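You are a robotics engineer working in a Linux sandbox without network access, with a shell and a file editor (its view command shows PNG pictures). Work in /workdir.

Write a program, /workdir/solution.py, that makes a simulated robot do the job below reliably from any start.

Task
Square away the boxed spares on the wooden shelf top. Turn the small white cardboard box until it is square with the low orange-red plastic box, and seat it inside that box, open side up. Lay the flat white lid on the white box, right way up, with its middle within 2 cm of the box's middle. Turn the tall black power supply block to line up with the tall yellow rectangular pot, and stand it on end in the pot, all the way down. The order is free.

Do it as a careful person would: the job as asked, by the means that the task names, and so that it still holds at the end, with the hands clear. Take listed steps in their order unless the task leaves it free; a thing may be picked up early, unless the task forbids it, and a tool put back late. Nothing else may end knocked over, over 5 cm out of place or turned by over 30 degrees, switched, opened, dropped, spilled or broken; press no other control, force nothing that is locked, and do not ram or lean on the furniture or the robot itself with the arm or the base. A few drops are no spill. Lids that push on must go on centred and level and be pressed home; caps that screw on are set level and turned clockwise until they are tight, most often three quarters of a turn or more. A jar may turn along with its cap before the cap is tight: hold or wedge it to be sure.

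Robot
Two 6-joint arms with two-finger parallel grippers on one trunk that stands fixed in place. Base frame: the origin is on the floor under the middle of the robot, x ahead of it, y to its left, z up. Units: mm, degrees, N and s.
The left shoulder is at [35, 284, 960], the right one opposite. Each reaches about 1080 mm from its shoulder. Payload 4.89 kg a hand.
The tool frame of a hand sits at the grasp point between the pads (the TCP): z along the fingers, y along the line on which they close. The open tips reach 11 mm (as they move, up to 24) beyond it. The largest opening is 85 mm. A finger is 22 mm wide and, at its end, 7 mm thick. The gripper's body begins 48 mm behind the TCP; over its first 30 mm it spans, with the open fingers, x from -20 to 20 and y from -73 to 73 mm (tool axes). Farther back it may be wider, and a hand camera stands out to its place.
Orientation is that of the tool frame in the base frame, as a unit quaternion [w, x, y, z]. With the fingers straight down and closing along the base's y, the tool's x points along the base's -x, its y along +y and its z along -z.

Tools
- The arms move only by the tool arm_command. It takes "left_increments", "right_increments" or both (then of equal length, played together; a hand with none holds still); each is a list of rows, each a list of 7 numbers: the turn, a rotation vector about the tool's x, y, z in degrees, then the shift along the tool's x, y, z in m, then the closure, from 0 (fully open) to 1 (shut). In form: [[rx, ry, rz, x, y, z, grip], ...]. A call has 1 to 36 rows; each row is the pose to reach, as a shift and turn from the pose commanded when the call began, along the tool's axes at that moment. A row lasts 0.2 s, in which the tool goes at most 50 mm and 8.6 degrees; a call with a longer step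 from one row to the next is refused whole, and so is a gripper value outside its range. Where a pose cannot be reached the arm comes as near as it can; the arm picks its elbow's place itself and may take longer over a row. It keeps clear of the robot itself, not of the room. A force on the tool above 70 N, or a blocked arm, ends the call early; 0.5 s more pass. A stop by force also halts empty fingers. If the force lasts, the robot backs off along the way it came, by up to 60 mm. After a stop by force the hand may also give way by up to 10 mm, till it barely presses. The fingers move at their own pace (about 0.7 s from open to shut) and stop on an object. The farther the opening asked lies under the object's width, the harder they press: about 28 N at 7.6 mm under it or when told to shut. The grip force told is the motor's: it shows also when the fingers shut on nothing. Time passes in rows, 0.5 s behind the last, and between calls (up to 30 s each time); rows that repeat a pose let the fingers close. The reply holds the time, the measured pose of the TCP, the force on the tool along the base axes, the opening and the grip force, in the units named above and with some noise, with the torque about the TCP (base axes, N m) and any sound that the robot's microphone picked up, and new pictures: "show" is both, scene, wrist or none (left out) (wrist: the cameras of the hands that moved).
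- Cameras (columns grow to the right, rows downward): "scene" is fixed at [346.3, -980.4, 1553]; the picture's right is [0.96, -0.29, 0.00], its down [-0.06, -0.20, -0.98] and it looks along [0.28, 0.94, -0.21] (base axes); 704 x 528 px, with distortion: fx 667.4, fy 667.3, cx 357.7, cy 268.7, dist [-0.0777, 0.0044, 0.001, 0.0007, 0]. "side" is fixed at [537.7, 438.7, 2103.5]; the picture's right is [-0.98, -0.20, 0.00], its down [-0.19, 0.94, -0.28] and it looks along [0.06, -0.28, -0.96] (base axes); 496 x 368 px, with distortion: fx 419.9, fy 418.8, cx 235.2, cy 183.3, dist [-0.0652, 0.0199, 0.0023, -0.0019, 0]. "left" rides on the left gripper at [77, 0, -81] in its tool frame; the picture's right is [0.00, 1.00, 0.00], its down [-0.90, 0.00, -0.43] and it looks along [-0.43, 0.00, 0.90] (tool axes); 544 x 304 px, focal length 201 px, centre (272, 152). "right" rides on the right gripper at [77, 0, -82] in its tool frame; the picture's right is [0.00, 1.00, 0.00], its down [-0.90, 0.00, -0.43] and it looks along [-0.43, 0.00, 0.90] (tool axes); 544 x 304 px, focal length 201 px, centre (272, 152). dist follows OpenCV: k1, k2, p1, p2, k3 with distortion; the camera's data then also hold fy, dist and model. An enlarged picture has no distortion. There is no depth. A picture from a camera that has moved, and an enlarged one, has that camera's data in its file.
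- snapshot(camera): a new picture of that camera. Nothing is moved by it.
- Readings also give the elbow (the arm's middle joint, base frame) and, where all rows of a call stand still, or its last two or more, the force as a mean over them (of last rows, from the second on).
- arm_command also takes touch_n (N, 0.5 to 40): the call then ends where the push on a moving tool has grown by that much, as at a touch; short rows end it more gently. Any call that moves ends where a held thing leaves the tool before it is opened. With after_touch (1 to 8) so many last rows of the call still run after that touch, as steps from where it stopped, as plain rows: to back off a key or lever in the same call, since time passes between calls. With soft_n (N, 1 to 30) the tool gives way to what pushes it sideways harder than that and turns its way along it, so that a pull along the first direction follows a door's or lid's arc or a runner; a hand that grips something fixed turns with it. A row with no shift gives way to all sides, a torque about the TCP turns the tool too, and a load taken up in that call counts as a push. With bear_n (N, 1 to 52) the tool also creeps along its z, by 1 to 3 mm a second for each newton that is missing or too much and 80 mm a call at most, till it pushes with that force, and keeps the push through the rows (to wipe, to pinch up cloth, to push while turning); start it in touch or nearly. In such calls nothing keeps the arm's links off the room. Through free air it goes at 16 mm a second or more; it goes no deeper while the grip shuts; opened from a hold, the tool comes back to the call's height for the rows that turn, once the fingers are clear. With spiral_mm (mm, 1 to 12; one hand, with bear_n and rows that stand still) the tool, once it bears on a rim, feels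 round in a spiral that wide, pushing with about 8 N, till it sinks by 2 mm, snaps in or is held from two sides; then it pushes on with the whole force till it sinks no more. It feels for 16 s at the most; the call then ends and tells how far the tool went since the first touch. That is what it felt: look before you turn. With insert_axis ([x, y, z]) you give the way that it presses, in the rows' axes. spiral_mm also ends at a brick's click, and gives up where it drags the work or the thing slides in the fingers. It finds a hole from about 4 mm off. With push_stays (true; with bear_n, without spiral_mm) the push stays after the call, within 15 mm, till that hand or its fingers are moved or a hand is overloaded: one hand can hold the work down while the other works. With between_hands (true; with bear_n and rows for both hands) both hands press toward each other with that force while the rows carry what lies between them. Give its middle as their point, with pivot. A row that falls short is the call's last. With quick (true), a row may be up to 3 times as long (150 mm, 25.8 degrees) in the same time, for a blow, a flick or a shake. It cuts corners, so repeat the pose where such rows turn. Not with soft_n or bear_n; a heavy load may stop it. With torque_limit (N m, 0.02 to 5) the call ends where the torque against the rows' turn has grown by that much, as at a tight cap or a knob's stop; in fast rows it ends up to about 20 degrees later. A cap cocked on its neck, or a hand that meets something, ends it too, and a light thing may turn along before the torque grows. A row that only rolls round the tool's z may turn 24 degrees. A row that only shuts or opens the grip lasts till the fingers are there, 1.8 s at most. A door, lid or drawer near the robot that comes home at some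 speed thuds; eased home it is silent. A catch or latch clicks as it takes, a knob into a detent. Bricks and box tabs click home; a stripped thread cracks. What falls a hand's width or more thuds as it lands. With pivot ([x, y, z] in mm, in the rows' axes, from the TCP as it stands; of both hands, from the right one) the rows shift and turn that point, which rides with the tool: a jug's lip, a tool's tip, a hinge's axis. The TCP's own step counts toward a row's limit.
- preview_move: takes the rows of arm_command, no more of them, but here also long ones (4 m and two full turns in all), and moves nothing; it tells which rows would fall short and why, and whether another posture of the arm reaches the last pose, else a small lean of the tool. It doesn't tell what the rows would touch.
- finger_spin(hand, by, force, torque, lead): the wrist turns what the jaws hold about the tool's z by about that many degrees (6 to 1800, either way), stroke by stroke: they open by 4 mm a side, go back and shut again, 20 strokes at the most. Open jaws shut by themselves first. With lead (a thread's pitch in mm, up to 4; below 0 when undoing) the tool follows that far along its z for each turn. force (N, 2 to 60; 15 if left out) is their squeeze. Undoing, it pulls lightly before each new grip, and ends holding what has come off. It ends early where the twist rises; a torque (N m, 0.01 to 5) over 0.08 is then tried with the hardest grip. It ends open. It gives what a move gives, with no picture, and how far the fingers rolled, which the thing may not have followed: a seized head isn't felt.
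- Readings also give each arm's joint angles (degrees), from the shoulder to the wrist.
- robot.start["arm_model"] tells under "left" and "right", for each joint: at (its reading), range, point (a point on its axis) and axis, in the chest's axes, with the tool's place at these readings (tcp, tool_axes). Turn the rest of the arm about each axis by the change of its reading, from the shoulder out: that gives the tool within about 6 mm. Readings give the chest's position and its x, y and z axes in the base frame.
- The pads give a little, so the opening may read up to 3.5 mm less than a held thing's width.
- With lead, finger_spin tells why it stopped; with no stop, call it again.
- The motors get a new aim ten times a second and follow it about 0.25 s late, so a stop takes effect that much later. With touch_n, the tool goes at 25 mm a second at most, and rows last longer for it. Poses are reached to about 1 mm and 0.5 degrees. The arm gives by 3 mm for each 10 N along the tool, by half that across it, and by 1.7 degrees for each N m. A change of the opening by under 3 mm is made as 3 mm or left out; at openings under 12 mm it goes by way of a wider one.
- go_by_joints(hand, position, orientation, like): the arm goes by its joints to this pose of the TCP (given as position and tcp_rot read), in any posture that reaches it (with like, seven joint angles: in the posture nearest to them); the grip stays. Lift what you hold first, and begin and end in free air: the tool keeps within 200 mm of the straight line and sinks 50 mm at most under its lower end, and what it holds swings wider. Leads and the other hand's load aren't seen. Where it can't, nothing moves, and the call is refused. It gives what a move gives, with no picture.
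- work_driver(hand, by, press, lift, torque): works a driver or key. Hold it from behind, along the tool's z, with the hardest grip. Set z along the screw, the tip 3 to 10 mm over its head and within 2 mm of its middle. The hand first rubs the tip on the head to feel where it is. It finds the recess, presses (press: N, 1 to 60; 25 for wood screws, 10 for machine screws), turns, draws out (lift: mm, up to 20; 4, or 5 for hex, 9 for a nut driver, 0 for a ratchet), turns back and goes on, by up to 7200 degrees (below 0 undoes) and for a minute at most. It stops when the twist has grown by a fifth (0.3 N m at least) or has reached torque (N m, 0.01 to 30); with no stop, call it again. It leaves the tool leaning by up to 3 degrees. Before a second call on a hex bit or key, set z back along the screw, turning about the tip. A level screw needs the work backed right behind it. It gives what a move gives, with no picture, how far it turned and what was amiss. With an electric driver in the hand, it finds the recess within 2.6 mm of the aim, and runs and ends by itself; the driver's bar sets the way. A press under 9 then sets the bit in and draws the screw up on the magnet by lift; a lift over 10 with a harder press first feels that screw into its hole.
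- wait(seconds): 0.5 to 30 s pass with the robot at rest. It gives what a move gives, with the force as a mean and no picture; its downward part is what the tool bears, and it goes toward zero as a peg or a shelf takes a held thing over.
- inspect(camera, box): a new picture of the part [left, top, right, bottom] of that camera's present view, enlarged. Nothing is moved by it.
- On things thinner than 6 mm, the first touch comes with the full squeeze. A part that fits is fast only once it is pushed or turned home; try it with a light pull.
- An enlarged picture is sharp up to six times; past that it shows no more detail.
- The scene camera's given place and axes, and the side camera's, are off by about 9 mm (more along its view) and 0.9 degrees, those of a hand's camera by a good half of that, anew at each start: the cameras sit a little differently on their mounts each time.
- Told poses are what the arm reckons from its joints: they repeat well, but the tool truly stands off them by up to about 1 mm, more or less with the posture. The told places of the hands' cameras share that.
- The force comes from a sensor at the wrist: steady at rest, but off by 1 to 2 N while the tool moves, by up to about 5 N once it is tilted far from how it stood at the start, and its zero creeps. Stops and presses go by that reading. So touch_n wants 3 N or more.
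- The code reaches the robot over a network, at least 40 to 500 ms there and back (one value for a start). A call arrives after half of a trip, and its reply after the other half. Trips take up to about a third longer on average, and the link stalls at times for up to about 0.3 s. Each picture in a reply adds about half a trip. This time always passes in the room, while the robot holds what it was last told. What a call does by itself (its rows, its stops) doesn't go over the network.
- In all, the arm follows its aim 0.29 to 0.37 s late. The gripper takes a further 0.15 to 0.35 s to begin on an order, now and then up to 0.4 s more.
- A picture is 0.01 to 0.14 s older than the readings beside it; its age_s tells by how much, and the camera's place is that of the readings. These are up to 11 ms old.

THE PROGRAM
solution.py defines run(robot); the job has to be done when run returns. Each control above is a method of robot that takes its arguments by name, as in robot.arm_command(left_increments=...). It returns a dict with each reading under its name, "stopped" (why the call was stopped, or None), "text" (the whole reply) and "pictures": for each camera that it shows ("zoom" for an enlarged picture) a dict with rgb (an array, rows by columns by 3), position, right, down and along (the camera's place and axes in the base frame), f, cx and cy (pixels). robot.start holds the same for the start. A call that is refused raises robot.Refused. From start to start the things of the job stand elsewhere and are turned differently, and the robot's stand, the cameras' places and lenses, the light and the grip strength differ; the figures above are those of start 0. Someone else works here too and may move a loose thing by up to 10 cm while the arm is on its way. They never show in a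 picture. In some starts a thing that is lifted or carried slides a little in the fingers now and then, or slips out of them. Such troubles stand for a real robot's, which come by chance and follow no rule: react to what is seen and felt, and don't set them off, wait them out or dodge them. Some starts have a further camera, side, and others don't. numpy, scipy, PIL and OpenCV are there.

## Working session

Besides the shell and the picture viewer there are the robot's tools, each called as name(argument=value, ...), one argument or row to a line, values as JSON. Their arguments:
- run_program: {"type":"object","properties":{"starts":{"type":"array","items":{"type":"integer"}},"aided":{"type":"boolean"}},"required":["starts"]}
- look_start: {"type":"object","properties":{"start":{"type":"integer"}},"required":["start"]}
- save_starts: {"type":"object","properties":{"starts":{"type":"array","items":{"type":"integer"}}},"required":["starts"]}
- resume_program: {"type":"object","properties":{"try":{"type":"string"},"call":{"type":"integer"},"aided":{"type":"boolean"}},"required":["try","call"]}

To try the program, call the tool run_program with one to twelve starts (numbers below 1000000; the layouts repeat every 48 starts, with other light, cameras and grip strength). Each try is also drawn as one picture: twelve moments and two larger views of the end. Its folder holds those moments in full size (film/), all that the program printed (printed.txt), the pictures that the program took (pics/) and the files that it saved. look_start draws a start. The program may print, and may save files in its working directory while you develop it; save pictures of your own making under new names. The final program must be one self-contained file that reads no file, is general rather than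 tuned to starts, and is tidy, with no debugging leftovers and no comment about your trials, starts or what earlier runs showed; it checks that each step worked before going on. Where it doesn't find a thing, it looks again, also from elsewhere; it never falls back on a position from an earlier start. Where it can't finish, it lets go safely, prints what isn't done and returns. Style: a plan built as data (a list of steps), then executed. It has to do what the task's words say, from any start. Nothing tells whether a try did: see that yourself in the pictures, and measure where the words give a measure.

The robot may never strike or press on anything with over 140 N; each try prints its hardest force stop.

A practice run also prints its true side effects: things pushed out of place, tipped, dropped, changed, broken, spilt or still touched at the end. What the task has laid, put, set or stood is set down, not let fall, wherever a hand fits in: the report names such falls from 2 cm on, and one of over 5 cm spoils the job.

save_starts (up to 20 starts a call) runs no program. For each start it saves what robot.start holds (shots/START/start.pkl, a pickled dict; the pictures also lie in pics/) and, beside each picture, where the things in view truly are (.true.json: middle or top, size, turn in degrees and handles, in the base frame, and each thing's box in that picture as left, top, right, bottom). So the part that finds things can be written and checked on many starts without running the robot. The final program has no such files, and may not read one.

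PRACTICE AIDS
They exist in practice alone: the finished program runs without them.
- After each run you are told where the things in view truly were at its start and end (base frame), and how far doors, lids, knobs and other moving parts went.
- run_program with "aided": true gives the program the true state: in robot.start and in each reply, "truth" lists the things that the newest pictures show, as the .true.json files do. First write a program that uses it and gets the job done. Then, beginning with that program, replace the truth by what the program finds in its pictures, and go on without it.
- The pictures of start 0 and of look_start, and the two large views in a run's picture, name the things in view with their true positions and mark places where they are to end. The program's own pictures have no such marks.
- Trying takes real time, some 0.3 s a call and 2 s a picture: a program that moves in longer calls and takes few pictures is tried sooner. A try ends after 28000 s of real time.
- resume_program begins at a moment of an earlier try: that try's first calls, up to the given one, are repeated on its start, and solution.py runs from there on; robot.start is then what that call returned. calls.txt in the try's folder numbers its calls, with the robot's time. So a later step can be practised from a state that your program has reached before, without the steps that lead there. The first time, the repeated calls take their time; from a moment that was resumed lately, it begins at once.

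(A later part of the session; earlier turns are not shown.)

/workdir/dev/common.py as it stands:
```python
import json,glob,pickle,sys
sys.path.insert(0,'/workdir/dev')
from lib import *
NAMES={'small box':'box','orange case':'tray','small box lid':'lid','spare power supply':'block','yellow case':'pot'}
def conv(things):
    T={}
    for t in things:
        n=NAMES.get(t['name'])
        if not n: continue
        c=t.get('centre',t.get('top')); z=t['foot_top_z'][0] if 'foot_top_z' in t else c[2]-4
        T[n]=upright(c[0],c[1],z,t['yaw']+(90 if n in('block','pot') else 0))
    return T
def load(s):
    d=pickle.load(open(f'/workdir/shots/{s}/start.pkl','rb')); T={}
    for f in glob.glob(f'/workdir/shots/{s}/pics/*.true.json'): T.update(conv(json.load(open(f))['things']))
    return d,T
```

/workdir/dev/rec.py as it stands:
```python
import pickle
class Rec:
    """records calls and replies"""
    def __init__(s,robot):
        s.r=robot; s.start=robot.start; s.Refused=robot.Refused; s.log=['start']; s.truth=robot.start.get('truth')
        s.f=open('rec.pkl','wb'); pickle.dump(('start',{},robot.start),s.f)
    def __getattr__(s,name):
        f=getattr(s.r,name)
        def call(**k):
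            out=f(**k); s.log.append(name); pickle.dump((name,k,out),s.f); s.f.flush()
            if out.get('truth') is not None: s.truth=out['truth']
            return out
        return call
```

```bash
cd /workdir && cat dev/dbg.py && cat dev/brief.sh
```

```text
"""debug harness: logs fits against the truth, records all calls"""
import sys,pickle,time,traceback
import lib
from common import *
from rec import Rec
NO_SIDE=False; DROPS=None; SEED=0
def install(robot):
    if NO_SIDE: robot.start['pictures'].pop('side',None)
    R=Rec(robot); log=open('log.txt','w'); T={}; RAW={}
    def P(*a): print(*a,file=log,flush=True)
    def upd():
        if R.truth:
            T.update(conv(R.truth)); RAW.update({NAMES[t['name']]:t for t in R.truth if t['name'] in NAMES})
    og=Rec.__getattr__
    class R2(Rec):
        def __getattr__(s,name):
            f=og(s,name)
            def call(**k):
                o=f(**k); upd()
                if o.get('stopped'): P(f'     #{len(s.log)-1} stop',o['stopped'][:75])
                return o
            return call
    R.__class__=R2; upd()
    def e(n,F):
        if n not in RAW: return ''
        t=RAW[n]; c=np.array(t['centre']) if 'centre' in t else np.array(t['top'])+UP*(KINDS[n].size[2]/2-4)
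        d=middle(n,F)-c
        return f"({d[0]:.1f} {d[1]:.1f} {d[2]:.1f} y{wrap(yaw_of(F)-yaw_of(T[n]),180):.1f} t{tilt_of(F):.1f}/{t.get('tilt',0)})"
    last=[None,None]
    of=lib.fit_outlines
    def fit(views,things,freedoms,*a):
        f=of(views,things,freedoms,*a); last[:]=f,views; return f
    lib.fit_outlines=fit
    def fs():
        f,v=last
        return ''.join(x.camera[0] if x.camera!='side' else 'd' for x in v)+' '+' '.join(f"{n} s{f.support[n]:.2f}/{f.in_view[n]} d{f.doubt[n]:.1f}{e(n,f.things[n])}" for n in f.support)
    def wrapm(cls,name,after):
        o=getattr(cls,name)
        def w(s,*a,**k):
            try: r=o(s,*a,**k)
            except Trouble as t: P(f'#{len(R.log)-1} {name} TROUBLE',str(t)[:150]); raise
            m=after(s,r,*a)
            if m is not None: P(f'#{len(R.log)-1} {name}',m)
            return r
        setattr(cls,name,w)
    wrapm(lib.Eyes,'check',lambda s,r,g,*a:('ok ' if set(g)<=set(r) else f'MISS {set(g)-set(r)} ')+fs()+(' ev%.2f'%evenness(last[1],last[0].things) if 'lid' in last[0].support else ''))
    wrapm(lib.Eyes,'adopt',lambda s,r,f:None if s.room.shelf else fs())
    wrapm(lib.Eyes,'follow_held',lambda s,r,h,n,g,t:f'{r[1]} '+fs()+' -> '+e(n,s.room.things[n])+' slid %.1f %.1f'%apart(r[0],g))
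    wrapm(lib.Eyes,'search',lambda s,r,n,*a:f'{n} {r[0]:.2f} '+(e(n,r[1]) if r[1] is not None else 'none'))
    wrapm(lib.Eyes,'align_camera',lambda s,r,v,*a:f'{r} '+fs())
    wrapm(lib.Eyes,'aim',lambda s,r,*a:None if r else 'failed')
    def sv(s,r):
        pickle.dump((s.room.things,s.room.clutter,s.room.top,s.calibration),open('room.pkl','wb')); return f'top {s.room.top:.1f} t={s.body.readings["time_s"]}'
    wrapm(lib.Eyes,'survey',sv)
    wrapm(lib.Eyes,'find_again',lambda s,r,n:None)
    from t_plan import desc
    def rel(s,st):
        if st.thing not in T or st.target not in T: return ''
        room=Room(); room.things=T; o=inverse(seat(room,st.target))@T[st.thing]; b=inverse(seat(s.room,st.target))@s.room.things[st.thing]
        return f"{st.thing} true {o[:3,3].round(1)} y{wrap(yaw_of(o),180):.0f} t{RAW[st.thing].get('tilt')} seen {b[:3,3].round(1)} t{tilt_of(b):.1f}"
    wrapm(lib.Job,'is_done',lambda s,r,st:f'{r} '+rel(s,st))
    oa=lib.Job.approach
    def ap(s): P('MOVE',s.move.name,s.move.target,desc(s.move,s.body.arms),'allow',s.room.clutter_allowance); return oa(s)
    lib.Job.approach=ap
    if DROPS:
        import random; rnd=random.Random(int(abs(robot.start['left_position'][0])*10)+SEED); left=[DROPS[1]]; oc=lib.Job.carry
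        lib.PLAN[:]=[st for st in lib.PLAN if st.thing in DROPS[2]]
        def carry(s):
            m=s.move
            if m.name==DROPS[0] and m.target and left[0] and len(m.carry):
                fine=np.vstack([line(a,b,step=3) for a,b in zip([s.body.tool(m.hand),*m.carry],m.carry)])
                d=np.linalg.norm(((fine@inverse(m.grasp.tool))-m.goal)[:,:2,3],axis=1); want=rnd.uniform(*DROPS[3])
                k=max(2,np.argmax(d<want)); left[0]-=1
                s.body.go(m.hand,fine[1:k+1],pace=20); off=inverse(m.goal)@s.body.tool(m.hand)@inverse(m.grasp.tool)
                s.body.set_jaws(m.hand,KINDS[m.name].size[1]+6); s.body.wait(1.5); s.eyes.snapshot('scene'); s.eyes.snapshot('left'); s.eyes.snapshot('right')
                t=RAW[m.name]; P('DROP at',off[:3,3].round(),'->',place(inverse(m.goal),t['centre']).round(),'tilt',t.get('tilt'),'yaw %.0f'%wrap(yaw_of(T[m.name])-yaw_of(m.goal),180))
                s.body.asked_opening[m.hand]=KINDS[m.name].size[1]+6
                raise Trouble('dropped')
            return oc(s)
        lib.Job.carry=carry
    for n in ('approach','grip','lift','drag','swivel','carry','release','let_go'): wrapm(lib.Job,n,lambda s,r:None)
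    wrapm(lib.Job,'lower',lambda s,r:f"{(s.body.tool(s.move.hand)-s.move.descent[-1])[:3,3].round(1)}")
    wrapm(lib.Job,'replan',lambda s,r,*a:desc(s.move,s.body.arms))
    return R,P
def run(robot):
    R,P=install(robot); t0=time.process_time()
    try: lib.run(R)
    except Exception: P(traceback.format_exc()); raise
    finally: P('cpu',round(time.process_time()-t0),'pics',sum(n in('snapshot','inspect') for n in R.log),'rss',__import__('resource').getrusage(0).ru_maxrss//1024)
#!/bin/bash
for d in "$@"; do echo "== $d"; awk '/survey top/{f=1} f' $d/log.txt | grep -E "MOVE|TROUBLE|search|replan|stop|lower|failed|cpu|Error|survey|MISS|DROP|is_done True lid|follow_held False|slid ([4-9]|[1-9][0-9])\." | grep -v "changed by as much" | sed -E 's/\(([-0-9. ]+) y([-0-9.]+) t[0-9.]+\/[0-9]+\)/(\1)/g' | cut -c1-${W:-170}; done
```

```bash
cd /workdir && rm -rf runs/00*/pics runs/01*/pics; cat dev/src/00_head.py dev/src/05_things.py dev/src/10_geom.py dev/src/20_arm.py dev/src/30_room.py
```

```text
"""Square away the boxed spares: block into the pot, white box into the red box, lid on top.

Lengths are in mm and angles in degrees. A pose is a 4x4 matrix in the base frame. A thing's frame
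lies in the middle of its underside, with x along its longer level side and z up.
"""
import copy
import functools
import itertools
from dataclasses import dataclass, field, replace

import cv2
import numpy as np
from scipy import ndimage
from scipy.linalg import block_diag
from scipy.spatial import ConvexHull
from scipy.spatial.distance import cdist
from scipy.spatial.transform import Rotation, Slerp

HANDS = ("left", "right")
UP = np.array([0.0, 0.0, 1.0])


@dataclass(frozen=True)
class Kind:
    """What a thing looks like. levels gives its outline as (height, inset) pairs, corner its upright edges' radius."""
    name: str
    size: tuple
    colour: str
    levels: tuple
    corner: float = 0.0
    floor: float = 0.0


KINDS = {
    "tray": Kind("orange-red box", (130, 90, 55), "red", ((0, 3), (3.5, 0), (54.5, 0), (55, 0.5)), corner=10, floor=4),
    "pot": Kind("yellow pot", (120, 100, 130), "yellow", ((0, 4), (4.5, 0), (129.5, 0), (130, 0.5)), corner=10, floor=4),
    "block": Kind("power supply", (90, 50, 195), "black",
                  ((0, 4), (1.2, 1.2), (4, 0), (191, 0), (193.8, 1.2), (195, 4)), corner=4),
    "box": Kind("white box", (108, 60, 85), "white", ((0, 0), (85, 0))),
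    "lid": Kind("white lid", (108, 60, 11), "white", ((9, 0), (11, 0))),
}
SHELF_HEIGHT = 1100.0
FULL_OPENING = 85.0


# ---------------------------------------------------------------- geometry

def pose(position=(0, 0, 0), rotation=None):
    matrix = np.eye(4)
    matrix[:3, 3] = position
    if rotation is not None:
        matrix[:3, :3] = rotation
    return matrix


def turn(vector):
    """The rotation matrix of a rotation vector in degrees."""
    return Rotation.from_rotvec(np.asarray(vector, float), degrees=True).as_matrix()


def turn_vector(rotation):
    return Rotation.from_matrix(rotation).as_rotvec(degrees=True)


def upright(x, y, z, yaw):
    return pose((x, y, z), turn(UP * yaw))


def shifted(frame, shift):
    return pose(shift) @ frame


def inverse(frame):
    return pose(-frame[:3, :3].T @ frame[:3, 3], frame[:3, :3].T)


def place(frame, points):
    return np.asarray(points, float) @ frame[:3, :3].T + frame[:3, 3]


def yaw_of(frame):
    return np.degrees(np.arctan2(frame[1, 0], frame[0, 0]))


def tilt_of(frame):
    return np.degrees(np.arccos(np.clip(frame[2, 2], -1, 1)))


def wrap(angle, period=360):
    return (angle + period / 2) % period - period / 2


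def apart(a, b):
    """The distance and the angle between two poses."""
    return np.linalg.norm(a[:3, 3] - b[:3, 3]), np.linalg.norm(turn_vector(a[:3, :3].T @ b[:3, :3]))


def line(a, b, step=20.0, step_turn=5.0):
    """Poses along the straight way from a to b, both included."""
    distance, angle = apart(a, b)
    share = np.linspace(0, 1, 1 + max(1, int(np.ceil(max(distance / step, angle / step_turn)))))[:, None]
    poses = np.tile(np.eye(4), (len(share), 1, 1))
    poses[:, :3, :3] = a[:3, :3] @ turn(share * turn_vector(a[:3, :3].T @ b[:3, :3]))
    poses[:, :3, 3] = a[:3, 3] + share * (b[:3, 3] - a[:3, 3])
    return poses


def tool_pose(position, heading, tilt):
    """A tool with level jaws whose fingers lean by tilt from straight down toward heading."""
    return pose(position, turn(UP * heading) @ turn((0, 180 - tilt, 0)))


def box_distance(points, frame, size):
    """The distance of points from a box that stands on frame; below 0 inside it."""
    half = np.asarray(size) / 2
    excess = np.abs((points - frame[:3, 3]) @ frame[:3, :3] - UP * half) - half
    return np.linalg.norm(np.maximum(excess, 0), axis=-1) + np.minimum(excess.max(axis=-1), 0)


def dot(a, b):
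    return (a * b).sum(axis=-1)


def soft(value, low, high):
    """0 at low, 1 at high and in proportion between them."""
    return np.clip((value - low) / (high - low), 0, 1)


# ---------------------------------------------------------------- the arms

MOVING_JOINTS = [0, 1, 3, 4, 5, 6]
JOINT_MARGINS = np.array([5, 5, 14, 5, 5, 6])
WRIST_BEND_LIMIT = 72


def tip_reach(opening):
    """How far the finger tips reach beyond the TCP at this opening."""
    return np.sqrt(57.2 ** 2 - (opening / 2 - 5.1) ** 2) - 32.3


def hand_spheres(opening):
    """Spheres (x, y, z, radius) round the fingers and round the rest of the hand, in the tool frame."""
    tip, half = tip_reach(opening), opening / 2
    fingers = [(x, side * (half + out), tip - back, radius)
               for side in (-1, 1) for x in (-6, 6)
               for out, back, radius in ((4, 5, 5), (6, 16, 7), (7, 29, 8))]
    knuckles = [(x, side * y, z, 12) for side in (-1, 1) for x in (-8, 8)
                for y, z in ((half + 14, tip - 50), (half / 2 + 39, -60), (half / 2 + 33, -75), (35, -82),
                             (28, -62))]
    body = [(-8, 0, -61, 13), (8, 0, -61, 13), (0, 0, -105, 42), (0, 0, -135, 42), (0, 0, -170, 42),
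            (-42, 0, -87, 19), (83, 0, -93, 20), (55, 0, -106, 12)]
    return np.array(fingers, float), np.array(knuckles + body, float)


class Arm:
    """Kinematics of one arm, elbow up, from the model that the robot gives."""

    def __init__(self, start, hand):
        model = start["arm_model"][hand]
        chest = pose(start["chest position"], np.array(start["chest axes"]).T)
        self.at = np.array(model["at"])[MOVING_JOINTS]
        limits = np.array(model["range"])[MOVING_JOINTS]
        self.low, self.high = limits[:, 0] + JOINT_MARGINS, limits[:, 1] - JOINT_MARGINS
        self.points = place(chest, model["point"])[MOVING_JOINTS]
        axes = np.array(model["axis"])[MOVING_JOINTS] @ chest[:3, :3].T
        self.axes = axes / np.linalg.norm(axes, axis=1, keepdims=True)
        tool_axes = Rotation.from_matrix(np.array(model["tool_axes"]).T).as_matrix()
        self.tool = chest @ pose(model["tcp"], tool_axes)

        self.base, shoulder, elbow, wrist, bend = self.points[:5]
        normal, tool_z = self.axes[1], self.tool[:3, 2]
        self.hand_length = (self.tool[:3, 3] - bend) @ tool_z
        centre = self.tool[:3, 3] - self.hand_length * tool_z
        self.offset = (centre - self.base) @ normal
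        self.wrist_length = np.linalg.norm(centre - bend)
        self.upper = np.linalg.norm(np.cross(elbow - shoulder, normal))
        self.fore = np.linalg.norm(np.cross(wrist - elbow, normal))
        senses = [UP, normal, normal, normal, centre - bend, tool_z]
        self.signs = np.sign(dot(self.axes, np.array(senses)))
        self.zero = self._angles(self.tool[None])[0]

        inboard = (wrist - elbow) @ normal * normal
        self.links = [(1, shoulder, elbow - (elbow - shoulder) @ normal * normal, 60, 3),
                      (1, shoulder + (elbow - shoulder) @ normal * normal, elbow, 62, 7),
                      (2, elbow + inboard, wrist, 50, 9), (3, wrist, bend, 48, 3),
                      (4, bend, centre, 48, 3), (4, centre - 15 * tool_z, centre + 45 * tool_z, 46, 2)]

    def _angles(self, tools):
        """The turn of each joint, about its geometric sense, for tool poses; NaN where out of reach."""
        tool_x, tool_z = tools[:, :3, 0], tools[:, :3, 2]
        centre = tools[:, :3, 3] - self.hand_length * tool_z - self.base
        with np.errstate(invalid="ignore", divide="ignore"):
            swing = np.arctan2(centre[:, 1], centre[:, 0]) - np.arcsin(self.offset / np.hypot(*centre.T[:2]))
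            outward = np.stack([np.cos(swing), np.sin(swing), 0 * swing], axis=1)
            normal = np.cross(UP, outward)
            link = np.cross(tool_z, normal)
            link /= np.linalg.norm(link, axis=1, keepdims=True)
            wrist = centre - self.wrist_length * link
            out, up = dot(wrist, outward), wrist[:, 2]
            elbow = np.arccos((out ** 2 + up ** 2 - self.upper ** 2 - self.fore ** 2) / (2 * self.upper * self.fore))
            shoulder = np.arctan2(out, up) - np.arctan2(self.fore * np.sin(elbow),
                                                        self.upper + self.fore * np.cos(elbow))
            pitch = np.arctan2(dot(link, outward), link[:, 2]) - shoulder - elbow
            bend = np.arcsin(dot(tool_z, normal))
            roll = np.arctan2(dot(np.cross(tool_x, link), tool_z), -dot(tool_x, link))
        return np.degrees(np.stack([swing, shoulder, elbow, pitch, bend, roll], axis=1))

    def joints(self, tools):
        """Joint angles for tool poses; NaN in the rows that the arm cannot take."""
        angles = self._angles(np.reshape(tools, (-1, 4, 4)))
        middle = (self.low + self.high) / 2
        joints = middle + wrap(self.at + self.signs * (angles - self.zero) - middle)
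        joints[~(self.play(joints) > 0).all(axis=1)] = np.nan
        return joints

    def play(self, joints):
        """How far each joint is from its limit. Bent to one side, the wrist brings the open fingers to the forearm."""
        play = np.minimum(joints - self.low, self.high - joints)
        pitch, bend, roll = joints[:, 3], joints[:, 4] - 90, joints[:, 5]
        fingers_clear = 50 + 0.47 * np.maximum(0, abs(wrap(roll - 60, 180)) - 18) - 0.18 * np.maximum(0, 60 - pitch)
        play[:, 4] = np.minimum(WRIST_BEND_LIMIT - abs(bend), fingers_clear - bend)
        return play

    def frames(self, joints):
        """How each link is displaced from the model's posture, for rows of joint angles."""
        joints = np.atleast_2d(joints)
        total, frames = np.eye(4), []
        for point, axis, change in zip(self.points, self.axes, (joints - self.at).T):
            step = np.tile(np.eye(4), (len(joints), 1, 1))
            step[:, :3, :3] = turn(change[:, None] * axis)
            step[:, :3, 3] = point - step[:, :3, :3] @ point
            total = total @ step
            frames.append(total)
        return frames

    def tools(self, joints):
        return self.frames(joints)[-1] @ self.tool

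    def link_spheres(self, joints):
        """Spheres (posture, sphere, xyzr) round the arm's links."""
        frames = self.frames(joints)
        return np.concatenate([carried(frames[link], np.c_[np.linspace(a, b, count), np.full(count, radius)])
                               for link, a, b, radius, count in self.links], axis=1)


def carried(frames, spheres):
    """Spheres given in a frame's own axes, at each of the frames."""
    centres = spheres[:, :3] @ frames[:, :3, :3].transpose(0, 2, 1) + frames[:, None, :3, 3]
    return np.concatenate([centres, np.broadcast_to(spheres[:, 3:], centres.shape[:2] + (1,))], axis=2)


# ---------------------------------------------------------------- what is in the way

CLUTTER_HEIGHT = 205
LOST_MARGINS = (200, 200, 10)
CELL = 10.0
GRID_ORIGIN = np.array([100.0, -1200.0])
GRID_SHAPE = (130, 240)
MAST = np.array([(-20, 0, z, 50) for z in range(900, 1750, 70)], float)


@functools.cache
def skin(name):
    """Points (as spheres of no size) all over a thing's box."""
    length, width, height = KINDS[name].size
    grid = itertools.product(np.linspace(-length / 2, length / 2, 5), np.linspace(-width / 2, width / 2, 3),
                             np.linspace(0, height, 2 + height // 45))
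    return np.array([(*point, 0) for point in grid])


class Room:
    """The shelf top, the things of the job and the clutter, as the robot believes them to be."""

    def __init__(self):
        self.top = SHELF_HEIGHT
        self.things = {}
        self.shelf = None
        self.lost = set()
        self.clutter = None
        self.clutter_allowance = 0
        self.shunned = []

    def with_thing(self, name, frame):
        """The room as it would be with that thing at frame."""
        room = copy.copy(self)
        room.things = {**self.things, name: frame}
        return room

    def known(self, *but):
        """The poses of the things that are not lost."""
        return {name: frame for name, frame in self.things.items() if name not in (*self.lost, *but)}

    def note_footprints(self):
        """Count the ground under the things that stand on the shelf as part of it."""
        corners = [place(frame, skin(name)[:, :3])[:, :2] for name, frame in self.known().items()
                   if frame[2, 3] < self.top + 3]
        self.shelf = ConvexHull(np.vstack(corners + ([self.shelf.points[self.shelf.vertices]] if self.shelf else [])))

    def shelf_margins(self, points):
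        """How far points lie within the part of the shelf on which things have stood."""
        return -(points[..., :2] @ self.shelf.equations[:, :2].T + self.shelf.equations[:, 2]).max(axis=-1)

    def set_clutter(self, heights):
        """Take a grid of heights over the shelf top as the clutter."""
        levels = (np.arange(45) + 0.5) * CELL
        self.clutter = ndimage.distance_transform_edt(levels > heights[..., None], sampling=CELL) - CELL / 2

    def clutter_gaps(self, spheres):
        if self.clutter is None:
            return spheres[..., 2] - self.top - CLUTTER_HEIGHT - spheres[..., 3]
        index = (spheres[..., :3] - [*GRID_ORIGIN, self.top + CELL / 2]) / CELL
        distance = ndimage.map_coordinates(self.clutter, np.moveaxis(index, -1, 0), order=1, mode="nearest")
        return distance + self.clutter_allowance - spheres[..., 3]

    def thing_gaps(self, spheres, skip=()):
        gaps = np.full(spheres.shape[:-1], np.inf)
        for name, frame in self.things.items():
            if name not in skip:
                size = np.add(KINDS[name].size, LOST_MARGINS if name in self.lost else 0)
                gaps = np.minimum(gaps, box_distance(spheres[..., :3], frame, size) - spheres[..., 3])
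        return gaps

    def top_gaps(self, spheres):
        return spheres[..., 2] - self.top - spheres[..., 3]

    def gaps(self, spheres, skip=()):
        return np.minimum.reduce([self.thing_gaps(spheres, skip), self.top_gaps(spheres), self.clutter_gaps(spheres)])

    def standing_room(self, name, frames):
        """For each of a thing's poses, its gap to the other things and the clutter."""
        load = carried(np.asarray(frames), skin(name))
        return np.minimum(self.thing_gaps(load, [name]), self.clutter_gaps(load)).min(axis=1)

    def arm_gaps(self, arm, joints, skip=()):
        """For each posture, the gap between the room and those links that reach out over the shelf."""
        links = arm.link_spheres(joints)
        reaching = np.linalg.norm(links[..., :2] - arm.base[:2], axis=-1) > 300
        return np.where(reaching, self.gaps(links, skip), np.inf).min(axis=1)


def whole_arm(arm, joints, opening=FULL_OPENING):
    """Spheres (posture, sphere, xyzr) round the links, the hand and the fingers."""
    hand = carried(arm.tools(joints), np.vstack(hand_spheres(opening)))
    return np.concatenate([arm.link_spheres(joints), hand], axis=1)


def sphere_gaps(spheres, others):
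    """For each posture, the least gap between its spheres and a fixed set of others."""
    flat = spheres.reshape(-1, 4)
    gaps = cdist(flat[:, :3], others[:, :3]) - flat[:, 3:] - others[:, 3]
    return gaps.reshape(len(spheres), -1).min(axis=1)


def free_gaps(room, arm, joints, others):
    """For each posture of an arm with an empty hand, its gap to the room and to the rest of the robot."""
    links = arm.link_spheres(joints)
    hand = carried(arm.tools(joints), np.vstack(hand_spheres(FULL_OPENING)))
    own = np.linalg.norm(hand[:, :, None, :3] - links[:, None, :15, :3], axis=-1) \
        - hand[:, :, None, 3] - links[:, None, :15, 3]
    return np.minimum.reduce([room.arm_gaps(arm, joints), room.gaps(hand).min(axis=1), own.min(axis=(1, 2)),
                              sphere_gaps(np.concatenate([links, hand], axis=1), others) - 10])


def joint_line(a, b, step=3.0):
    return np.linspace(a, b, 2 + int(np.abs(b - a).max() / step))


def free_path(room, arm, start, goal, others, margin=30):
    """Postures that take an empty hand from start to goal clear of everything, or None."""
    ends = free_gaps(room, arm, np.array([start, goal]), others)

    def clear(path):
        travelled = np.r_[0, np.cumsum(np.linalg.norm(np.diff(arm.tools(path)[:, :3, 3], axis=0), axis=1))]
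        needed = np.minimum.reduce([ends[0] - 2 + 0.15 * travelled, ends[1] - 2 + 0.15 * (travelled[-1] - travelled),
                                    np.full(len(path), margin)])
        return (free_gaps(room, arm, path, others) >= needed).all()

    def length(stops):
        return np.abs(np.diff(stops, axis=0)).max(axis=1).sum()

    if clear(joint_line(start, goal)):
        return joint_line(start, goal)
    random = np.random.default_rng(0)
    routes = []
    for _ in range(250):
        fold = np.array([random.normal(0, 12), -random.uniform(0, 45), random.normal(5, 20), random.normal(0, 20), 0, 0])
        shares = [(random.uniform(0, 1),), (0, 1), (0, random.uniform(0.5, 1))][random.integers(3)]
        vias = [np.clip(start + share * (goal - start) + fold, arm.low, arm.high) for share in shares]
        routes.append([start, *vias, goal])
    for stops in sorted(routes, key=length):
        path = np.vstack([joint_line(a, b) for a, b in zip(stops, stops[1:])])
        if clear(path):
            return path
    return None
```

```bash
cd /workdir && cat dev/src/40_motion.py dev/src/45_views.py dev/src/50_view.py dev/src/57_clutter.py
```

```text
# ---------------------------------------------------------------- moving

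class Trouble(Exception):
    """A step did not go as planned; the state has to be looked at anew."""


class Body:
    """The robot's controls, in terms of poses in the base frame."""

    def __init__(self, robot, room):
        self.robot, self.room = robot, room
        self.arms = {hand: Arm(robot.start, hand) for hand in HANDS}
        self.readings = dict(robot.start)
        self.asked_opening = dict.fromkeys(HANDS, FULL_OPENING)

    def tool(self, hand):
        rotation = Rotation.from_quat(self.readings[f"{hand}_tcp_rot"], scalar_first=True)
        return pose(self.readings[f"{hand}_position"], rotation.as_matrix())

    def joints(self, hand):
        return np.array(self.readings[f"{hand}_joint angles"])[MOVING_JOINTS]

    def opening(self, hand):
        return self.readings[f"{hand}_gripper_width"]

    def spheres(self, hand):
        return whole_arm(self.arms[hand], self.joints(hand), self.opening(hand))[0]

    def rest_of_robot(self, hand):
        return np.vstack([self.spheres(other_hand(hand)), MAST])

    def command(self, hand, poses, **options):
        """Play one call's rows; returns why it was stopped, or None."""
        back = inverse(self.tool(hand))
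        grip = float(np.clip(1 - self.asked_opening[hand] / FULL_OPENING, 0, 1))
        rows = [[*turn_vector(step[:3, :3]).tolist(), *(step[:3, 3] / 1000).tolist(), grip] for step in back @ poses]
        try:
            reply = self.robot.arm_command(**{f"{hand}_increments": rows}, **options)
        except self.robot.Refused as refusal:
            raise Trouble(f"a move of the {hand} hand was refused: {refusal}") from refusal
        self.readings.update(reply)
        return reply["stopped"]

    def follow(self, hand, poses, pace=40.0, **options):
        """Go through poses at up to pace mm a row, easing in and out; returns why it was stopped, or None."""
        rows = paced([self.tool(hand), *poses], pace)
        for first in range(0, len(rows), 36):
            stopped = self.command(hand, rows[first:first + 36], **options)
            if stopped:
                return stopped
        return None

    def go(self, hand, poses, pace=40.0, **options):
        """Follow poses through free air to their end, or raise Trouble."""
        stopped = self.follow(hand, poses, pace, **options)
        distance, angle = apart(self.tool(hand), poses[-1])
        if stopped or distance > 8 or angle > 3:
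            raise Trouble(f"the {hand} hand did not get there: {stopped or 'it fell short'}")

    def travel(self, hand, goal):
        """Take an empty hand to the posture goal."""
        arm, start = self.arms[hand], self.joints(hand)
        if np.abs(goal - start).max() < 0.3:
            return
        path = free_path(self.room, arm, start, goal, self.rest_of_robot(hand))
        if path is None:
            raise Trouble(f"no free way for the {hand} hand")
        self.go(hand, arm.tools(path[1:]))

    def set_jaws(self, hand, opening):
        self.asked_opening[hand] = opening
        self.command(hand, self.tool(hand)[None])

    def park(self, hand):
        self.travel(hand, parking(self.arms[hand]))

    def wait(self, seconds=0.5):
        self.readings.update(self.robot.wait(seconds=seconds))


def other_hand(hand):
    return HANDS[1 - HANDS.index(hand)]


def paced(poses, pace):
    """Resample a path into rows that speed up to pace mm (or a sixth as many degrees) and slow down again."""
    poses = np.array(poses)
    spans = [max(distance, 6 * angle, 1e-6) for distance, angle in map(apart, poses, poses[1:])]
    marks = np.r_[0, np.cumsum(spans)]
    for count in itertools.count(1):
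        steps = np.minimum(1, np.minimum(np.arange(1, count + 1), np.arange(count, 0, -1)) / 3) * pace
        if steps.sum() >= marks[-1]:
            break
    at = np.minimum(np.cumsum(steps) * marks[-1] / steps.sum(), marks[-1])
    rows = np.tile(np.eye(4), (count, 1, 1))
    rows[:, :3, :3] = Slerp(marks, Rotation.from_matrix(poses[:, :3, :3]))(at).as_matrix()
    rows[:, :3, 3] = np.stack([np.interp(at, marks, poses[:, axis, 3]) for axis in range(3)], axis=1)
    return rows


# ---------------------------------------------------------------- where to look from

AIM_ABOVE_AXIS = 9
HAND_CAMERA = pose((77, 0, -81), turn((0, -25.5, 0)) @ turn(UP * 90))


def parking(arm):
    """A posture with the hand drawn in, out of the other arm's way."""
    side = np.sign(arm.base[1])
    return arm.joints(tool_pose(arm.base + (270, side * 60, 470), side * 15, 0))[0]


def viewpoint(room, arm, target, others, wish, present, screens=MAST):
    """The free posture whose camera looks at target most nearly as wished, or None.

    wish holds the distance, the lean of the view from straight down, its bearing from the line between
    the arm's base and the target, and the camera's roll. The view is to pass the spheres in screens.
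    """
    grid = np.array(list(itertools.product(wish[0] * np.array([0.85, 1, 1.2, 1.5]), range(10, 71, 10),
                                           range(-80, 81, 20), range(-120, 121, 30))))
    distance, lean, bearing, roll = grid.T
    heading = bearing + np.degrees(np.arctan2(*(target - arm.base)[1::-1]))
    sight = turn(np.outer(heading, UP)) @ turn(np.outer(180 - lean, (0, 1, 0))) @ turn(np.outer(roll + 90, UP))
    cameras = np.tile(np.eye(4), (len(grid), 1, 1))
    cameras[:, :3, :3] = sight @ turn((-AIM_ABOVE_AXIS, 0, 0))
    cameras[:, :3, 3] = target - distance[:, None] * sight[:, :, 2]
    joints = arm.joints(cameras @ inverse(HAND_CAMERA))
    cost = (((grid - wish) / (wish[0] / 5, 12, 25, 45)) ** 2).sum(axis=1) + np.abs(joints - present).max(axis=1) / 150
    sight_lines = target - np.linspace(100, distance, 9).T[..., None] * sight[:, None, :, 2]
    sight_lines = np.dstack([sight_lines, np.zeros(sight_lines.shape[:2])])
    cost += 8 * soft(np.minimum(sphere_gaps(sight_lines, screens), room.thing_gaps(sight_lines).min(axis=1)), 35, 0)
    order = np.argsort(cost)[:np.isfinite(cost).sum()]
    for batch in np.array_split(order, 1 + len(order) // 60):
        free = batch[free_gaps(room, arm, joints[batch], others) > 30] if len(batch) else batch
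        if len(free):
            return joints[free[0]]
    return None


# ---------------------------------------------------------------- pictures

CAMERAS = ("left", "right", "scene", "side")
WOOD = np.array([190.0, 135.0, 80.0])


def wood_colour(rgb):
    """The usual colour of the wood in a picture, or None where it shows too little of it."""
    red, green, blue = rgb[::3, ::3].reshape(-1, 3).T + 3
    hue = (green - 0.62 * blue) / red
    wooden = (red > 90) & (blue > 0.3 * red) & (blue < 0.6 * red) & (hue > 0.4) & (hue < 0.52)
    return np.median([red[wooden], green[wooden], blue[wooden]], axis=1) if wooden.mean() > 0.08 else None


def colour_match(rgb, colour):
    """How well each pixel matches a colour of the job, from 0 to 1."""
    red, green, blue = np.moveaxis(rgb + 3, -1, 0)
    hue, paleness = (green - 0.62 * blue) / red, blue / red
    if colour == "red":
        return soft(hue, 0.39, 0.34) * soft(paleness, 0.6, 0.5) * soft(red, 28, 42)
    if colour == "yellow":
        return soft(paleness, 0.32, 0.24) * soft(hue, 0.37, 0.42) * soft(red, 35, 55)
    if colour == "white":
        return soft(paleness, 0.5, 0.6) * soft(red, 55, 80) * soft(hue, 0.27, 0.33) * soft(hue, 0.53, 0.48)
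    dark = np.maximum(soft(red, 70, 48), soft(red, 165, 110) * soft(paleness, 0.55, 0.65))
    return dark * soft(hue, 0.6, 0.52) * soft(paleness, 0.12, 0.22)


def camera_pose(picture):
    axes = np.c_[picture["right"], picture["down"], picture["along"]]
    return pose(picture["position"], Rotation.from_matrix(axes).as_matrix())


class Lens:
    """Where a camera stands and what it can see, with the robot's spheres as they stand at that moment."""

    def __init__(self, camera, picture, spheres, told=None):
        self.camera = camera
        self.told = self.frame = camera_pose(picture) if told is None else told
        self.focal = np.array([picture["f"], picture.get("fy", picture["f"])])
        self.centre = np.array([picture["cx"], picture["cy"]]) - 0.5
        self.distortion = picture.get("dist", np.zeros(5))
        self.shape = np.array(picture["rgb"].shape[1::-1])
        self.uncovered = self._uncovered(spheres)

    def correct(self, error):
        """Apply the camera's mounting error: a shift and a turn in its own axes."""
        self.frame = self.told @ pose(error[:3], turn(error[3:]))

    def pixels(self, local):
        """Pixels of points given in the camera's axes; NaN behind or far beside it."""
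        depth = np.where(local[..., 2] > 15, local[..., 2], np.nan)
        x, y = local[..., 0] / depth, local[..., 1] / depth
        if np.any(self.distortion):
            k1, k2, p1, p2, k3 = self.distortion
            square = np.where(x * x + y * y < 1.5, x * x + y * y, np.nan)
            radial = 1 + square * (k1 + square * (k2 + square * k3))
            x, y = (x * radial + 2 * p1 * x * y + p2 * (square + 2 * x * x),
                    y * radial + 2 * p2 * x * y + p1 * (square + 2 * y * y))
        return np.stack([x, y], axis=-1) * self.focal + self.centre

    def project(self, points):
        return self.pixels((points - self.frame[:3, 3]) @ self.frame[:3, :3])

    def inside(self, pixels, border=0):
        return ((pixels >= border) & (pixels <= self.shape - 1 - border)).all(axis=-1)

    def sample(self, image, pixels):
        """The image at pixels (rows, columns, 2); zero outside it."""
        return cv2.remap(image, np.nan_to_num(pixels, nan=-99).astype(np.float32), None, cv2.INTER_LINEAR)

    def _uncovered(self, spheres):
        """1 where no part of the robot lies in the picture."""
        rows, columns = np.mgrid[0:self.shape[1]:4, 0:self.shape[0]:4]
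        rays = np.dstack([(np.dstack([columns, rows]) + 1.5 - self.centre) / self.focal, np.ones(rows.shape)])
        rays /= np.linalg.norm(rays, axis=-1, keepdims=True)
        centres = (spheres[:, :3] - self.told[:3, 3]) @ self.told[:3, :3]
        distances, radii = np.linalg.norm(centres, axis=1), spheres[:, 3] + 2
        keep = distances > radii + 25
        cosines = np.sqrt(1 - (radii[keep] / distances[keep]) ** 2)
        free = (rays @ (centres[keep] / distances[keep, None]).T < cosines).all(axis=-1)
        return cv2.resize(free.astype(np.float32), None, fx=4, fy=4)[:self.shape[1], :self.shape[0]]


class View(Lens):
    """A picture, with its colours balanced on the wood, and the lens that took it."""

    def __init__(self, camera, picture, spheres, last_wood=WOOD):
        super().__init__(camera, picture, spheres)
        self.rgb = cv2.GaussianBlur(picture["rgb"].astype(np.float32), (0, 0), 0.7)
        wood = wood_colour(self.rgb)
        self.wood = last_wood if wood is None else wood
        self.rgb *= WOOD / self.wood


def clutter_heights(views, things, top):
    """A grid of the heights of what stands on the shelf besides the (name, pose) things, from edges the views agree on."""
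    shape = np.array(GRID_SHAPE) * 2
    ground = np.dstack([*((np.indices(shape) - 0.5) * CELL / 2 + GRID_ORIGIN[:, None, None]), np.full(shape, top)])
    from_things = np.min([box_distance(ground + UP, frame, KINDS[name].size) for name, frame in things], axis=0)
    window = ndimage.find_objects((from_things < 380).astype(int))[0]
    ground, from_things = ground[window], from_things[window]
    images = [np.log(view.rgb + 25) for view in views]
    levels = np.arange(0, 430, 7.0)
    agreement = np.array([edge_agreement(views, images, ground + UP * level) for level in levels], np.float32)
    solid = (agreement > 0.27) & (agreement >= ndimage.maximum_filter(agreement, (9, 3, 3)) - 0.04)
    solid &= (from_things > 12) & (levels > 25)[:, None, None]
    level, row, column = np.nonzero(solid)
    points = ground[row, column] + np.outer(levels[level], UP)
    solid[level, row, column] = np.min([box_distance(points, frame, KINDS[name].size)
                                        for name, frame in things], axis=0) > 22
    labels, _ = ndimage.label(ndimage.maximum_filter(solid, 3))
    solid &= (np.bincount(labels[solid], minlength=labels.max() + 1) >= 14)[labels]
    heights = np.zeros(shape)
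    heights[window] = (solid * (levels[:, None, None] + 4)).max(axis=0)
    return heights.reshape(GRID_SHAPE[0], 2, GRID_SHAPE[1], 2).max(axis=(1, 3))


def edge_agreement(views, images, points):
    """How well the views' patterns correlate on a level grid of points."""
    patterns, count = [], 0
    for view, image in zip(views, images):
        pixels = view.project(points)
        patch = view.sample(image, pixels)
        patch = patch - cv2.blur(patch, (5, 5))
        seen = cv2.erode(view.sample(view.uncovered, pixels), np.ones((7, 7))) > 0.9
        patterns.append(patch * (seen / np.sqrt(cv2.blur(dot(patch, patch), (5, 5)) + 0.003))[..., None])
        count = count + seen
    total = np.sum(patterns, axis=0)
    shared = cv2.blur(dot(total, total) - sum(dot(pattern, pattern) for pattern in patterns), (5, 5))
    return shared / (count * (count - 1) + 4) * (count >= 4)
```

```bash
cd /workdir && cat dev/src/55_fit.py
```

```text
# ---------------------------------------------------------------- fitting outlines

RESTING = np.diag([20, 20, 0.15, 0.1, 0.1, 15]) ** 2
STEADY = np.diag([2, 2, 0.15, 0.1, 0.1, 1.5]) ** 2
KNOWN = np.diag([0.8, 0.8, 0.15, 0.1, 0.1, 0.4]) ** 2
LOOSE = np.diag([12, 12, 10, 10, 10, 10]) ** 2
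NEAR_REACHES = (8, 5, 3.5, 2.5, 2.5)
FAR_REACHES = (14, 9, 6, 4, 2.5, 2.5)
FOOT_HEIGHT = 10
VIEW_JITTER = (0.5, 0.5, 0.5, 0.05, 0.05, 0.05)
CONTRASTS = {"red": np.array([0.9, -2, 1.24]), "yellow": np.array([0, 0.59, -1]), "white": np.array([-0.42, 0, 1])}


def pinched(tool, frame):
    """The freedom of a thing at frame that can slide and swing between the pads."""
    effect = block_diag(tool[:3, :3], tool[:3, :3])
    effect[:3, 3:] = np.radians(np.cross(tool[:3, :3].T, frame[:3, 3] - tool[:3, 3])).T
    return effect @ np.diag([6, 0.6, 6, 0.4, 5, 0.4]) ** 2 @ effect.T


@functools.cache
def outline_corners(kind):
    """The corner points of a thing's convex hull, in its own frame."""
    angles = np.radians([0, 30, 60, 90] if kind.corner else [45])
    arc = np.c_[np.cos(angles), np.sin(angles)]
    return np.array([(*(signs * (np.array(kind.size[:2]) / 2 - 0.3 - kind.corner + (kind.corner - inset) * along)),
                      height)
                     for height, inset in kind.levels for signs in np.array([(1, 1), (1, -1), (-1, 1), (-1, -1)])
                     for along in arc])


def behind_box(eye, points, frame, size, margin=0.0):
    """Which points a box that stands on frame hides from the eye."""
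    half = np.asarray(size) / 2
    start = (eye - frame[:3, 3]) @ frame[:3, :3] - UP * half
    rays = (points - eye) @ frame[:3, :3] + 1e-9
    a, b = (-half - margin - start) / rays, (half + margin - start) / rays
    near, far = np.minimum(a, b).max(axis=-1), np.maximum(a, b).min(axis=-1)
    return (near < far) & (near < 1) & (far > 0)


def outline(view, name, things):
    """Points on the visible outline of a thing in a view: in its own frame, as pixels, and their outward normals."""
    corners = outline_corners(KINDS[name])
    pixels = view.project(place(things[name], corners))
    ahead = np.isfinite(pixels[:, 0])
    points, normals = [np.zeros((0, 3))], [np.zeros((0, 2))]
    if ahead.all():
        hull = cv2.convexHull(pixels.astype(np.float32), returnPoints=False)[:, 0]
        for a, b in zip(hull, np.roll(hull, 1)):
            along = pixels[b] - pixels[a]
            count = int(min(np.linalg.norm(corners[b] - corners[a]) / 5, np.linalg.norm(along) / 2))
            if count >= 2:
                normal = np.array([along[1], -along[0]]) / np.linalg.norm(along)
                points.append(np.linspace(corners[a], corners[b], count + 2)[1:-1])
                normals.append(np.tile(normal * np.sign(normal @ (pixels[a] - pixels.mean(axis=0))), (count, 1)))
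    points, normals = np.vstack(points), np.vstack(normals)
    world = place(things[name], points)
    pixels = view.project(world)
    seen = view.inside(pixels, 4)
    if seen.any():
        seen &= view.sample(view.uncovered, pixels[None])[0] > 0.9
    for other, frame in things.items():
        if other != name:
            seen &= ~behind_box(view.frame[:3, 3], world, frame, KINDS[other].size, 0.8)
    return points[seen], pixels[seen], normals[seen]


def find_edges(view, colour, pixels, normals, reach):
    """Where the colour ends along each normal, in pixels from the given point, and how plainly (0 to 1)."""
    span = int(np.ceil(reach.max())) + 8
    offsets = np.arange(-span, span + 1)
    lines = pixels[:, None] + offsets[:, None] * normals[:, None]
    sideways = normals[:, None, ::-1] * (1, -1)
    rgb = np.mean([view.sample(view.rgb, lines + step * sideways) for step in (-1.5, 0, 1.5)], axis=0)
    share = colour_match(rgb, colour) * view.inside(lines)
    slopes = np.gradient(rgb, axis=1)
    change = -slopes @ CONTRASTS[colour] if colour in CONTRASTS else 0.25 * np.linalg.norm(slopes, axis=-1)
    within = np.max([np.roll(share, shift, axis=1) for shift in (1, 2, 3, 4, 6)], axis=0)
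    beyond = np.mean([np.roll(share, -shift, axis=1) for shift in (2, 3, 4)], axis=0)
    if colour == "black":  # Seen at a slant, the glossy faces are only a darker mirror of the room.
        brightness = rgb.sum(axis=-1) + 10
        within = np.maximum(within, 0.6 * soft(np.roll(brightness, 3, axis=1) / np.roll(brightness, -3, axis=1), 0.96, 0.8))
    peak = (change >= np.roll(change, 1, axis=1)) & (change > np.roll(change, -1, axis=1))
    plainness = peak * view.inside(lines, 2) * within * (1 - 0.7 * beyond) * change / (abs(change) + 2.5) * (change > 0.6)
    nearness = (np.abs(offsets) <= reach[:, None] + 0.5) / (1 + 0.5 * (offsets / reach[:, None]) ** 2)
    rows, best = np.arange(len(pixels)), np.clip((plainness * nearness).argmax(axis=1), 1, 2 * span - 1)
    before, at, after = (change[rows, best + step] for step in (-1, 0, 1))
    finer = np.clip((before - after) / np.minimum(2 * (before - 2 * at + after), -1e-9), -0.5, 0.5)
    return offsets[best] + finer, plainness[rows, best] * (nearness[rows, best] > 0)


@dataclass
class Calibration:
    """The cameras' mounting errors (six numbers each) and, last, the shelf top's offset from its nominal height."""
    values: np.ndarray = field(default_factory=lambda: np.zeros(25))
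    spread: np.ndarray = field(default_factory=lambda: np.diag(
        np.r_[[3.5] * 3, [0.4] * 3, [3.5] * 3, [0.4] * 3, [9] * 3, [0.8] * 3, [9] * 3, [0.8] * 3, 2.0] ** 2))

    @staticmethod
    def slot(camera):
        return 6 * CAMERAS.index(camera) + np.arange(6)

    def apply(self, views):
        for view in views:
            view.correct(self.values[self.slot(view.camera)])


@dataclass
class Fit:
    things: dict
    calibration: Calibration
    support: dict
    in_view: dict
    doubt: dict


def support_of(tally):
    """The share of outline points on an edge, from each camera's (hits, points); one camera may be blocked."""
    hits, points = tally.sum(axis=0)
    return max(hits / (points + 10), ((hits - tally[:, 0]) / (points - tally[:, 1] + 25)).max() - 0.05)


def fit_outlines(views, things, freedoms, calibration, reaches=FAR_REACHES):
    """Adjust the things named in freedoms, and the calibration, till the outlines lie on the pictures' edges.

    freedoms gives, for each such thing, the covariance of its pose (shifts, then turns, along the base axes).
    reaches tells how far edges are looked for in each round. The result holds, for each thing, the share of its
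    outline that lies on an edge (support), the number of outline points in view and the doubt left about its place.
    """
    names = list(freedoms)
    thing_slots = {name: 25 + 6 * index + np.arange(6) for index, name in enumerate(names)}
    view_slots = 25 + 6 * len(names) + np.arange((6 + len(names)) * len(views)).reshape(-1, 6 + len(names))
    sigmas = np.tile([*VIEW_JITTER] + [0.5] * len(names), len(views))
    prior = block_diag(*map(np.linalg.inv, (calibration.spread, *freedoms.values())), np.diag(sigmas ** -2.0))
    state = np.zeros(len(prior))

    def posed():
        for view, slots in zip(views, view_slots):
            slot = calibration.slot(view.camera)
            view.correct(calibration.values[slot] + state[slot] + state[slots[:6]] * (view.camera in HANDS))
        return {**things, **{name: pose(things[name][:3, 3] + state[slots[:3]] + UP * state[24],
                                        turn(state[slots[3:]]) @ things[name][:3, :3])
                             for name, slots in thing_slots.items()}}

    for reach in reaches:
        now, edges = posed(), []
        for (view, slots), name in itertools.product(zip(views, view_slots), names):
            points, pixels, normals = outline(view, name, now)
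            if len(points):
                scale = view.focal[0] / ((place(now[name], points) - view.frame[:3, 3]) @ view.frame[:3, 2])
                offsets, plainness = find_edges(view, KINDS[name].colour, pixels, normals, np.maximum(reach * scale, 2))
                own = slots[[*range(6), 6 + names.index(name)]]
                edges.append((view, own, name, points, pixels + offsets[:, None] * normals, normals, scale, plainness))
        for _ in range(3):
            now, matrix, vector = posed(), prior.copy(), -prior @ state
            tallies = {name: np.zeros((len(CAMERAS), 2)) for name in names}
            for view, slots, name, points, found, normals, scale, plainness in edges:
                world = place(now[name], points)
                local = (world - view.frame[:3, 3]) @ view.frame[:3, :3]
                misses = np.nan_to_num(dot(found - view.pixels(local), normals) - state[slots[6]], nan=99)
                slope = np.c_[normals, -dot(normals, local[:, :2]) / local[:, 2]] * scale[:, None]
                pull = slope @ view.frame[:3, :3].T
                by_camera = -np.c_[slope, np.radians(np.cross(local, slope))]
                jacobian = np.c_[by_camera, by_camera * (view.camera in HANDS), np.ones(len(points)),
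                                 pull, np.radians(np.cross(world - now[name][:3, 3], pull)), pull[:, 2]]
                noise = np.hypot(0.4, 0.4 * scale) * np.where(points[:, 2] < FOOT_HEIGHT, 2.5, 1)
                tolerance = np.hypot(1.2 * noise, 0.25 * reach * scale)
                weights = plainness / (1 + (misses / tolerance) ** 2) ** 2 / (2 * noise) ** 2
                index = np.r_[calibration.slot(view.camera), slots, thing_slots[name], 24]
                matrix[np.ix_(index, index)] += jacobian.T @ (weights[:, None] * jacobian)
                vector[index] += jacobian.T @ (weights * misses)
                hits = soft(plainness, 0.05, 0.3) * (np.abs(misses) < np.hypot(1.0, 1.5 * scale))
                tallies[name][CAMERAS.index(view.camera)] += hits.sum(), len(hits)
            state += np.linalg.solve(matrix, vector)
    spread, now = np.linalg.inv(matrix), posed()
    drift = np.diag(np.r_[np.tile([0.1, 0.1, 0.1, 0.015, 0.015, 0.015], 4), 0.05] ** 2)
    calibration.apply(views)
    return Fit(now, Calibration(calibration.values + state[:25], spread[:25, :25] + drift),
               {name: support_of(tallies[name]) for name in names}, {name: tallies[name][:, 1].sum() for name in names},
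               {name: np.sqrt(np.diag(spread)[slots[:3]].sum()) for name, slots in thing_slots.items()})


# ---------------------------------------------------------------- searching

SEARCH_STEP = 5.0


def likely_poses(views, name, others, plane, radius, count=4, sunk=0):
    """The (score, pose) pairs that best explain the thing's colour in all views, with the thing standing on a plane.

    The search goes round the plane's origin. With sunk, the thing reaches that far below the plane, out of sight.
    """
    size = np.subtract(KINDS[name].size, UP * sunk)
    steps = np.arange(-radius, radius + 1, SEARCH_STEP)
    ground = np.dstack([*np.meshgrid(steps, steps, indexing="ij"), np.zeros((len(steps),) * 2)])
    layers = []
    for share in (0.2, 0.55, 0.9) if size[2] > 20 else (1,):
        points = place(plane, ground + UP * share * size[2])
        total, weight = np.zeros(ground.shape[:2]), np.full(ground.shape[:2], 0.4)
        for view in views:
            pixels = view.project(points)
            seen = view.sample(view.uncovered, pixels)
            for other, frame in others.items():
                seen = seen * ~behind_box(view.frame[:3, 3], points, frame, KINDS[other].size)
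            total += seen * colour_match(view.sample(view.rgb, pixels), KINDS[name].colour)
            weight += seen
        layers.append((total / weight) ** 2)
    solid = np.mean(layers, axis=0).astype(np.float32)
    x, y = np.mgrid[-22:23, -22:23] * SEARCH_STEP
    yaws, scores = np.arange(0, 180, 7.5), []
    for yaw in np.radians(yaws):
        excess = np.maximum(abs(x * np.cos(yaw) + y * np.sin(yaw)) - size[0] / 2,
                            abs(y * np.cos(yaw) - x * np.sin(yaw)) - size[1] / 2)
        inner = soft(excess, 2.5, -2.5)
        ring = (1 - inner) * soft(excess, 24, 18)
        scores.append(cv2.filter2D(solid, -1, inner / inner.sum() - ring / ring.sum(), borderType=cv2.BORDER_CONSTANT))
    scores, found = np.array(scores), []
    for _ in range(count):
        turned, row, column = np.unravel_index(scores.argmax(), scores.shape)
        if scores[turned, row, column] < 0.08:
            break
        found.append((scores[turned, row, column], plane @ upright(*ground[row, column, :2], -sunk, yaws[turned])))
        near = np.linalg.norm(ground - ground[row, column], axis=-1) < 40
        scores[(abs(wrap(yaws - yaws[turned], 180)) < 40)[:, None, None] & near] = 0
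    return found


def rim_planes(name, frame):
    """The planes in which a flat thing may lie that rests on this thing's rim: level, or leaning over an edge."""
    half = np.array(KINDS[name].size) * (0.5, 0.5, 1)
    yield frame @ pose(UP * half)
    for side, lean in itertools.product(range(4), (-20, 15, 30, 45, 60, 75)):
        yield frame @ pose(rotation=turn(UP * 90 * side)) @ pose((half[side % 2], 0, half[2]), turn((0, lean, 0)))


def evenness(views, things):
    """How evenly bright the lid's top looks, from 0 to 1; this tells it from the opening of its box."""
    points = place(things["lid"], [(x, y, KINDS["lid"].size[2]) for x in np.linspace(-44, 44, 9) for y in (-21, -7, 7, 21)])
    ratios = [1.0]
    for view in views:
        pixels, sight = view.project(points), view.frame[:3, 3] - points.mean(axis=0)
        seen = view.sample(view.uncovered, pixels[None])[0] > 0.9
        for other in things.keys() - {"lid", "box"}:
            seen &= ~behind_box(view.frame[:3, 3], points, things[other], KINDS[other].size)
        if seen.sum() > 20 and sight @ things["lid"][:3, 2] > 0.35 * np.linalg.norm(sight):
            ratios.append(np.divide(*np.percentile(view.sample(view.rgb, pixels[None])[0, seen, 2] + 10, (15, 85))))
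    return np.median(ratios[1:] or ratios)
```

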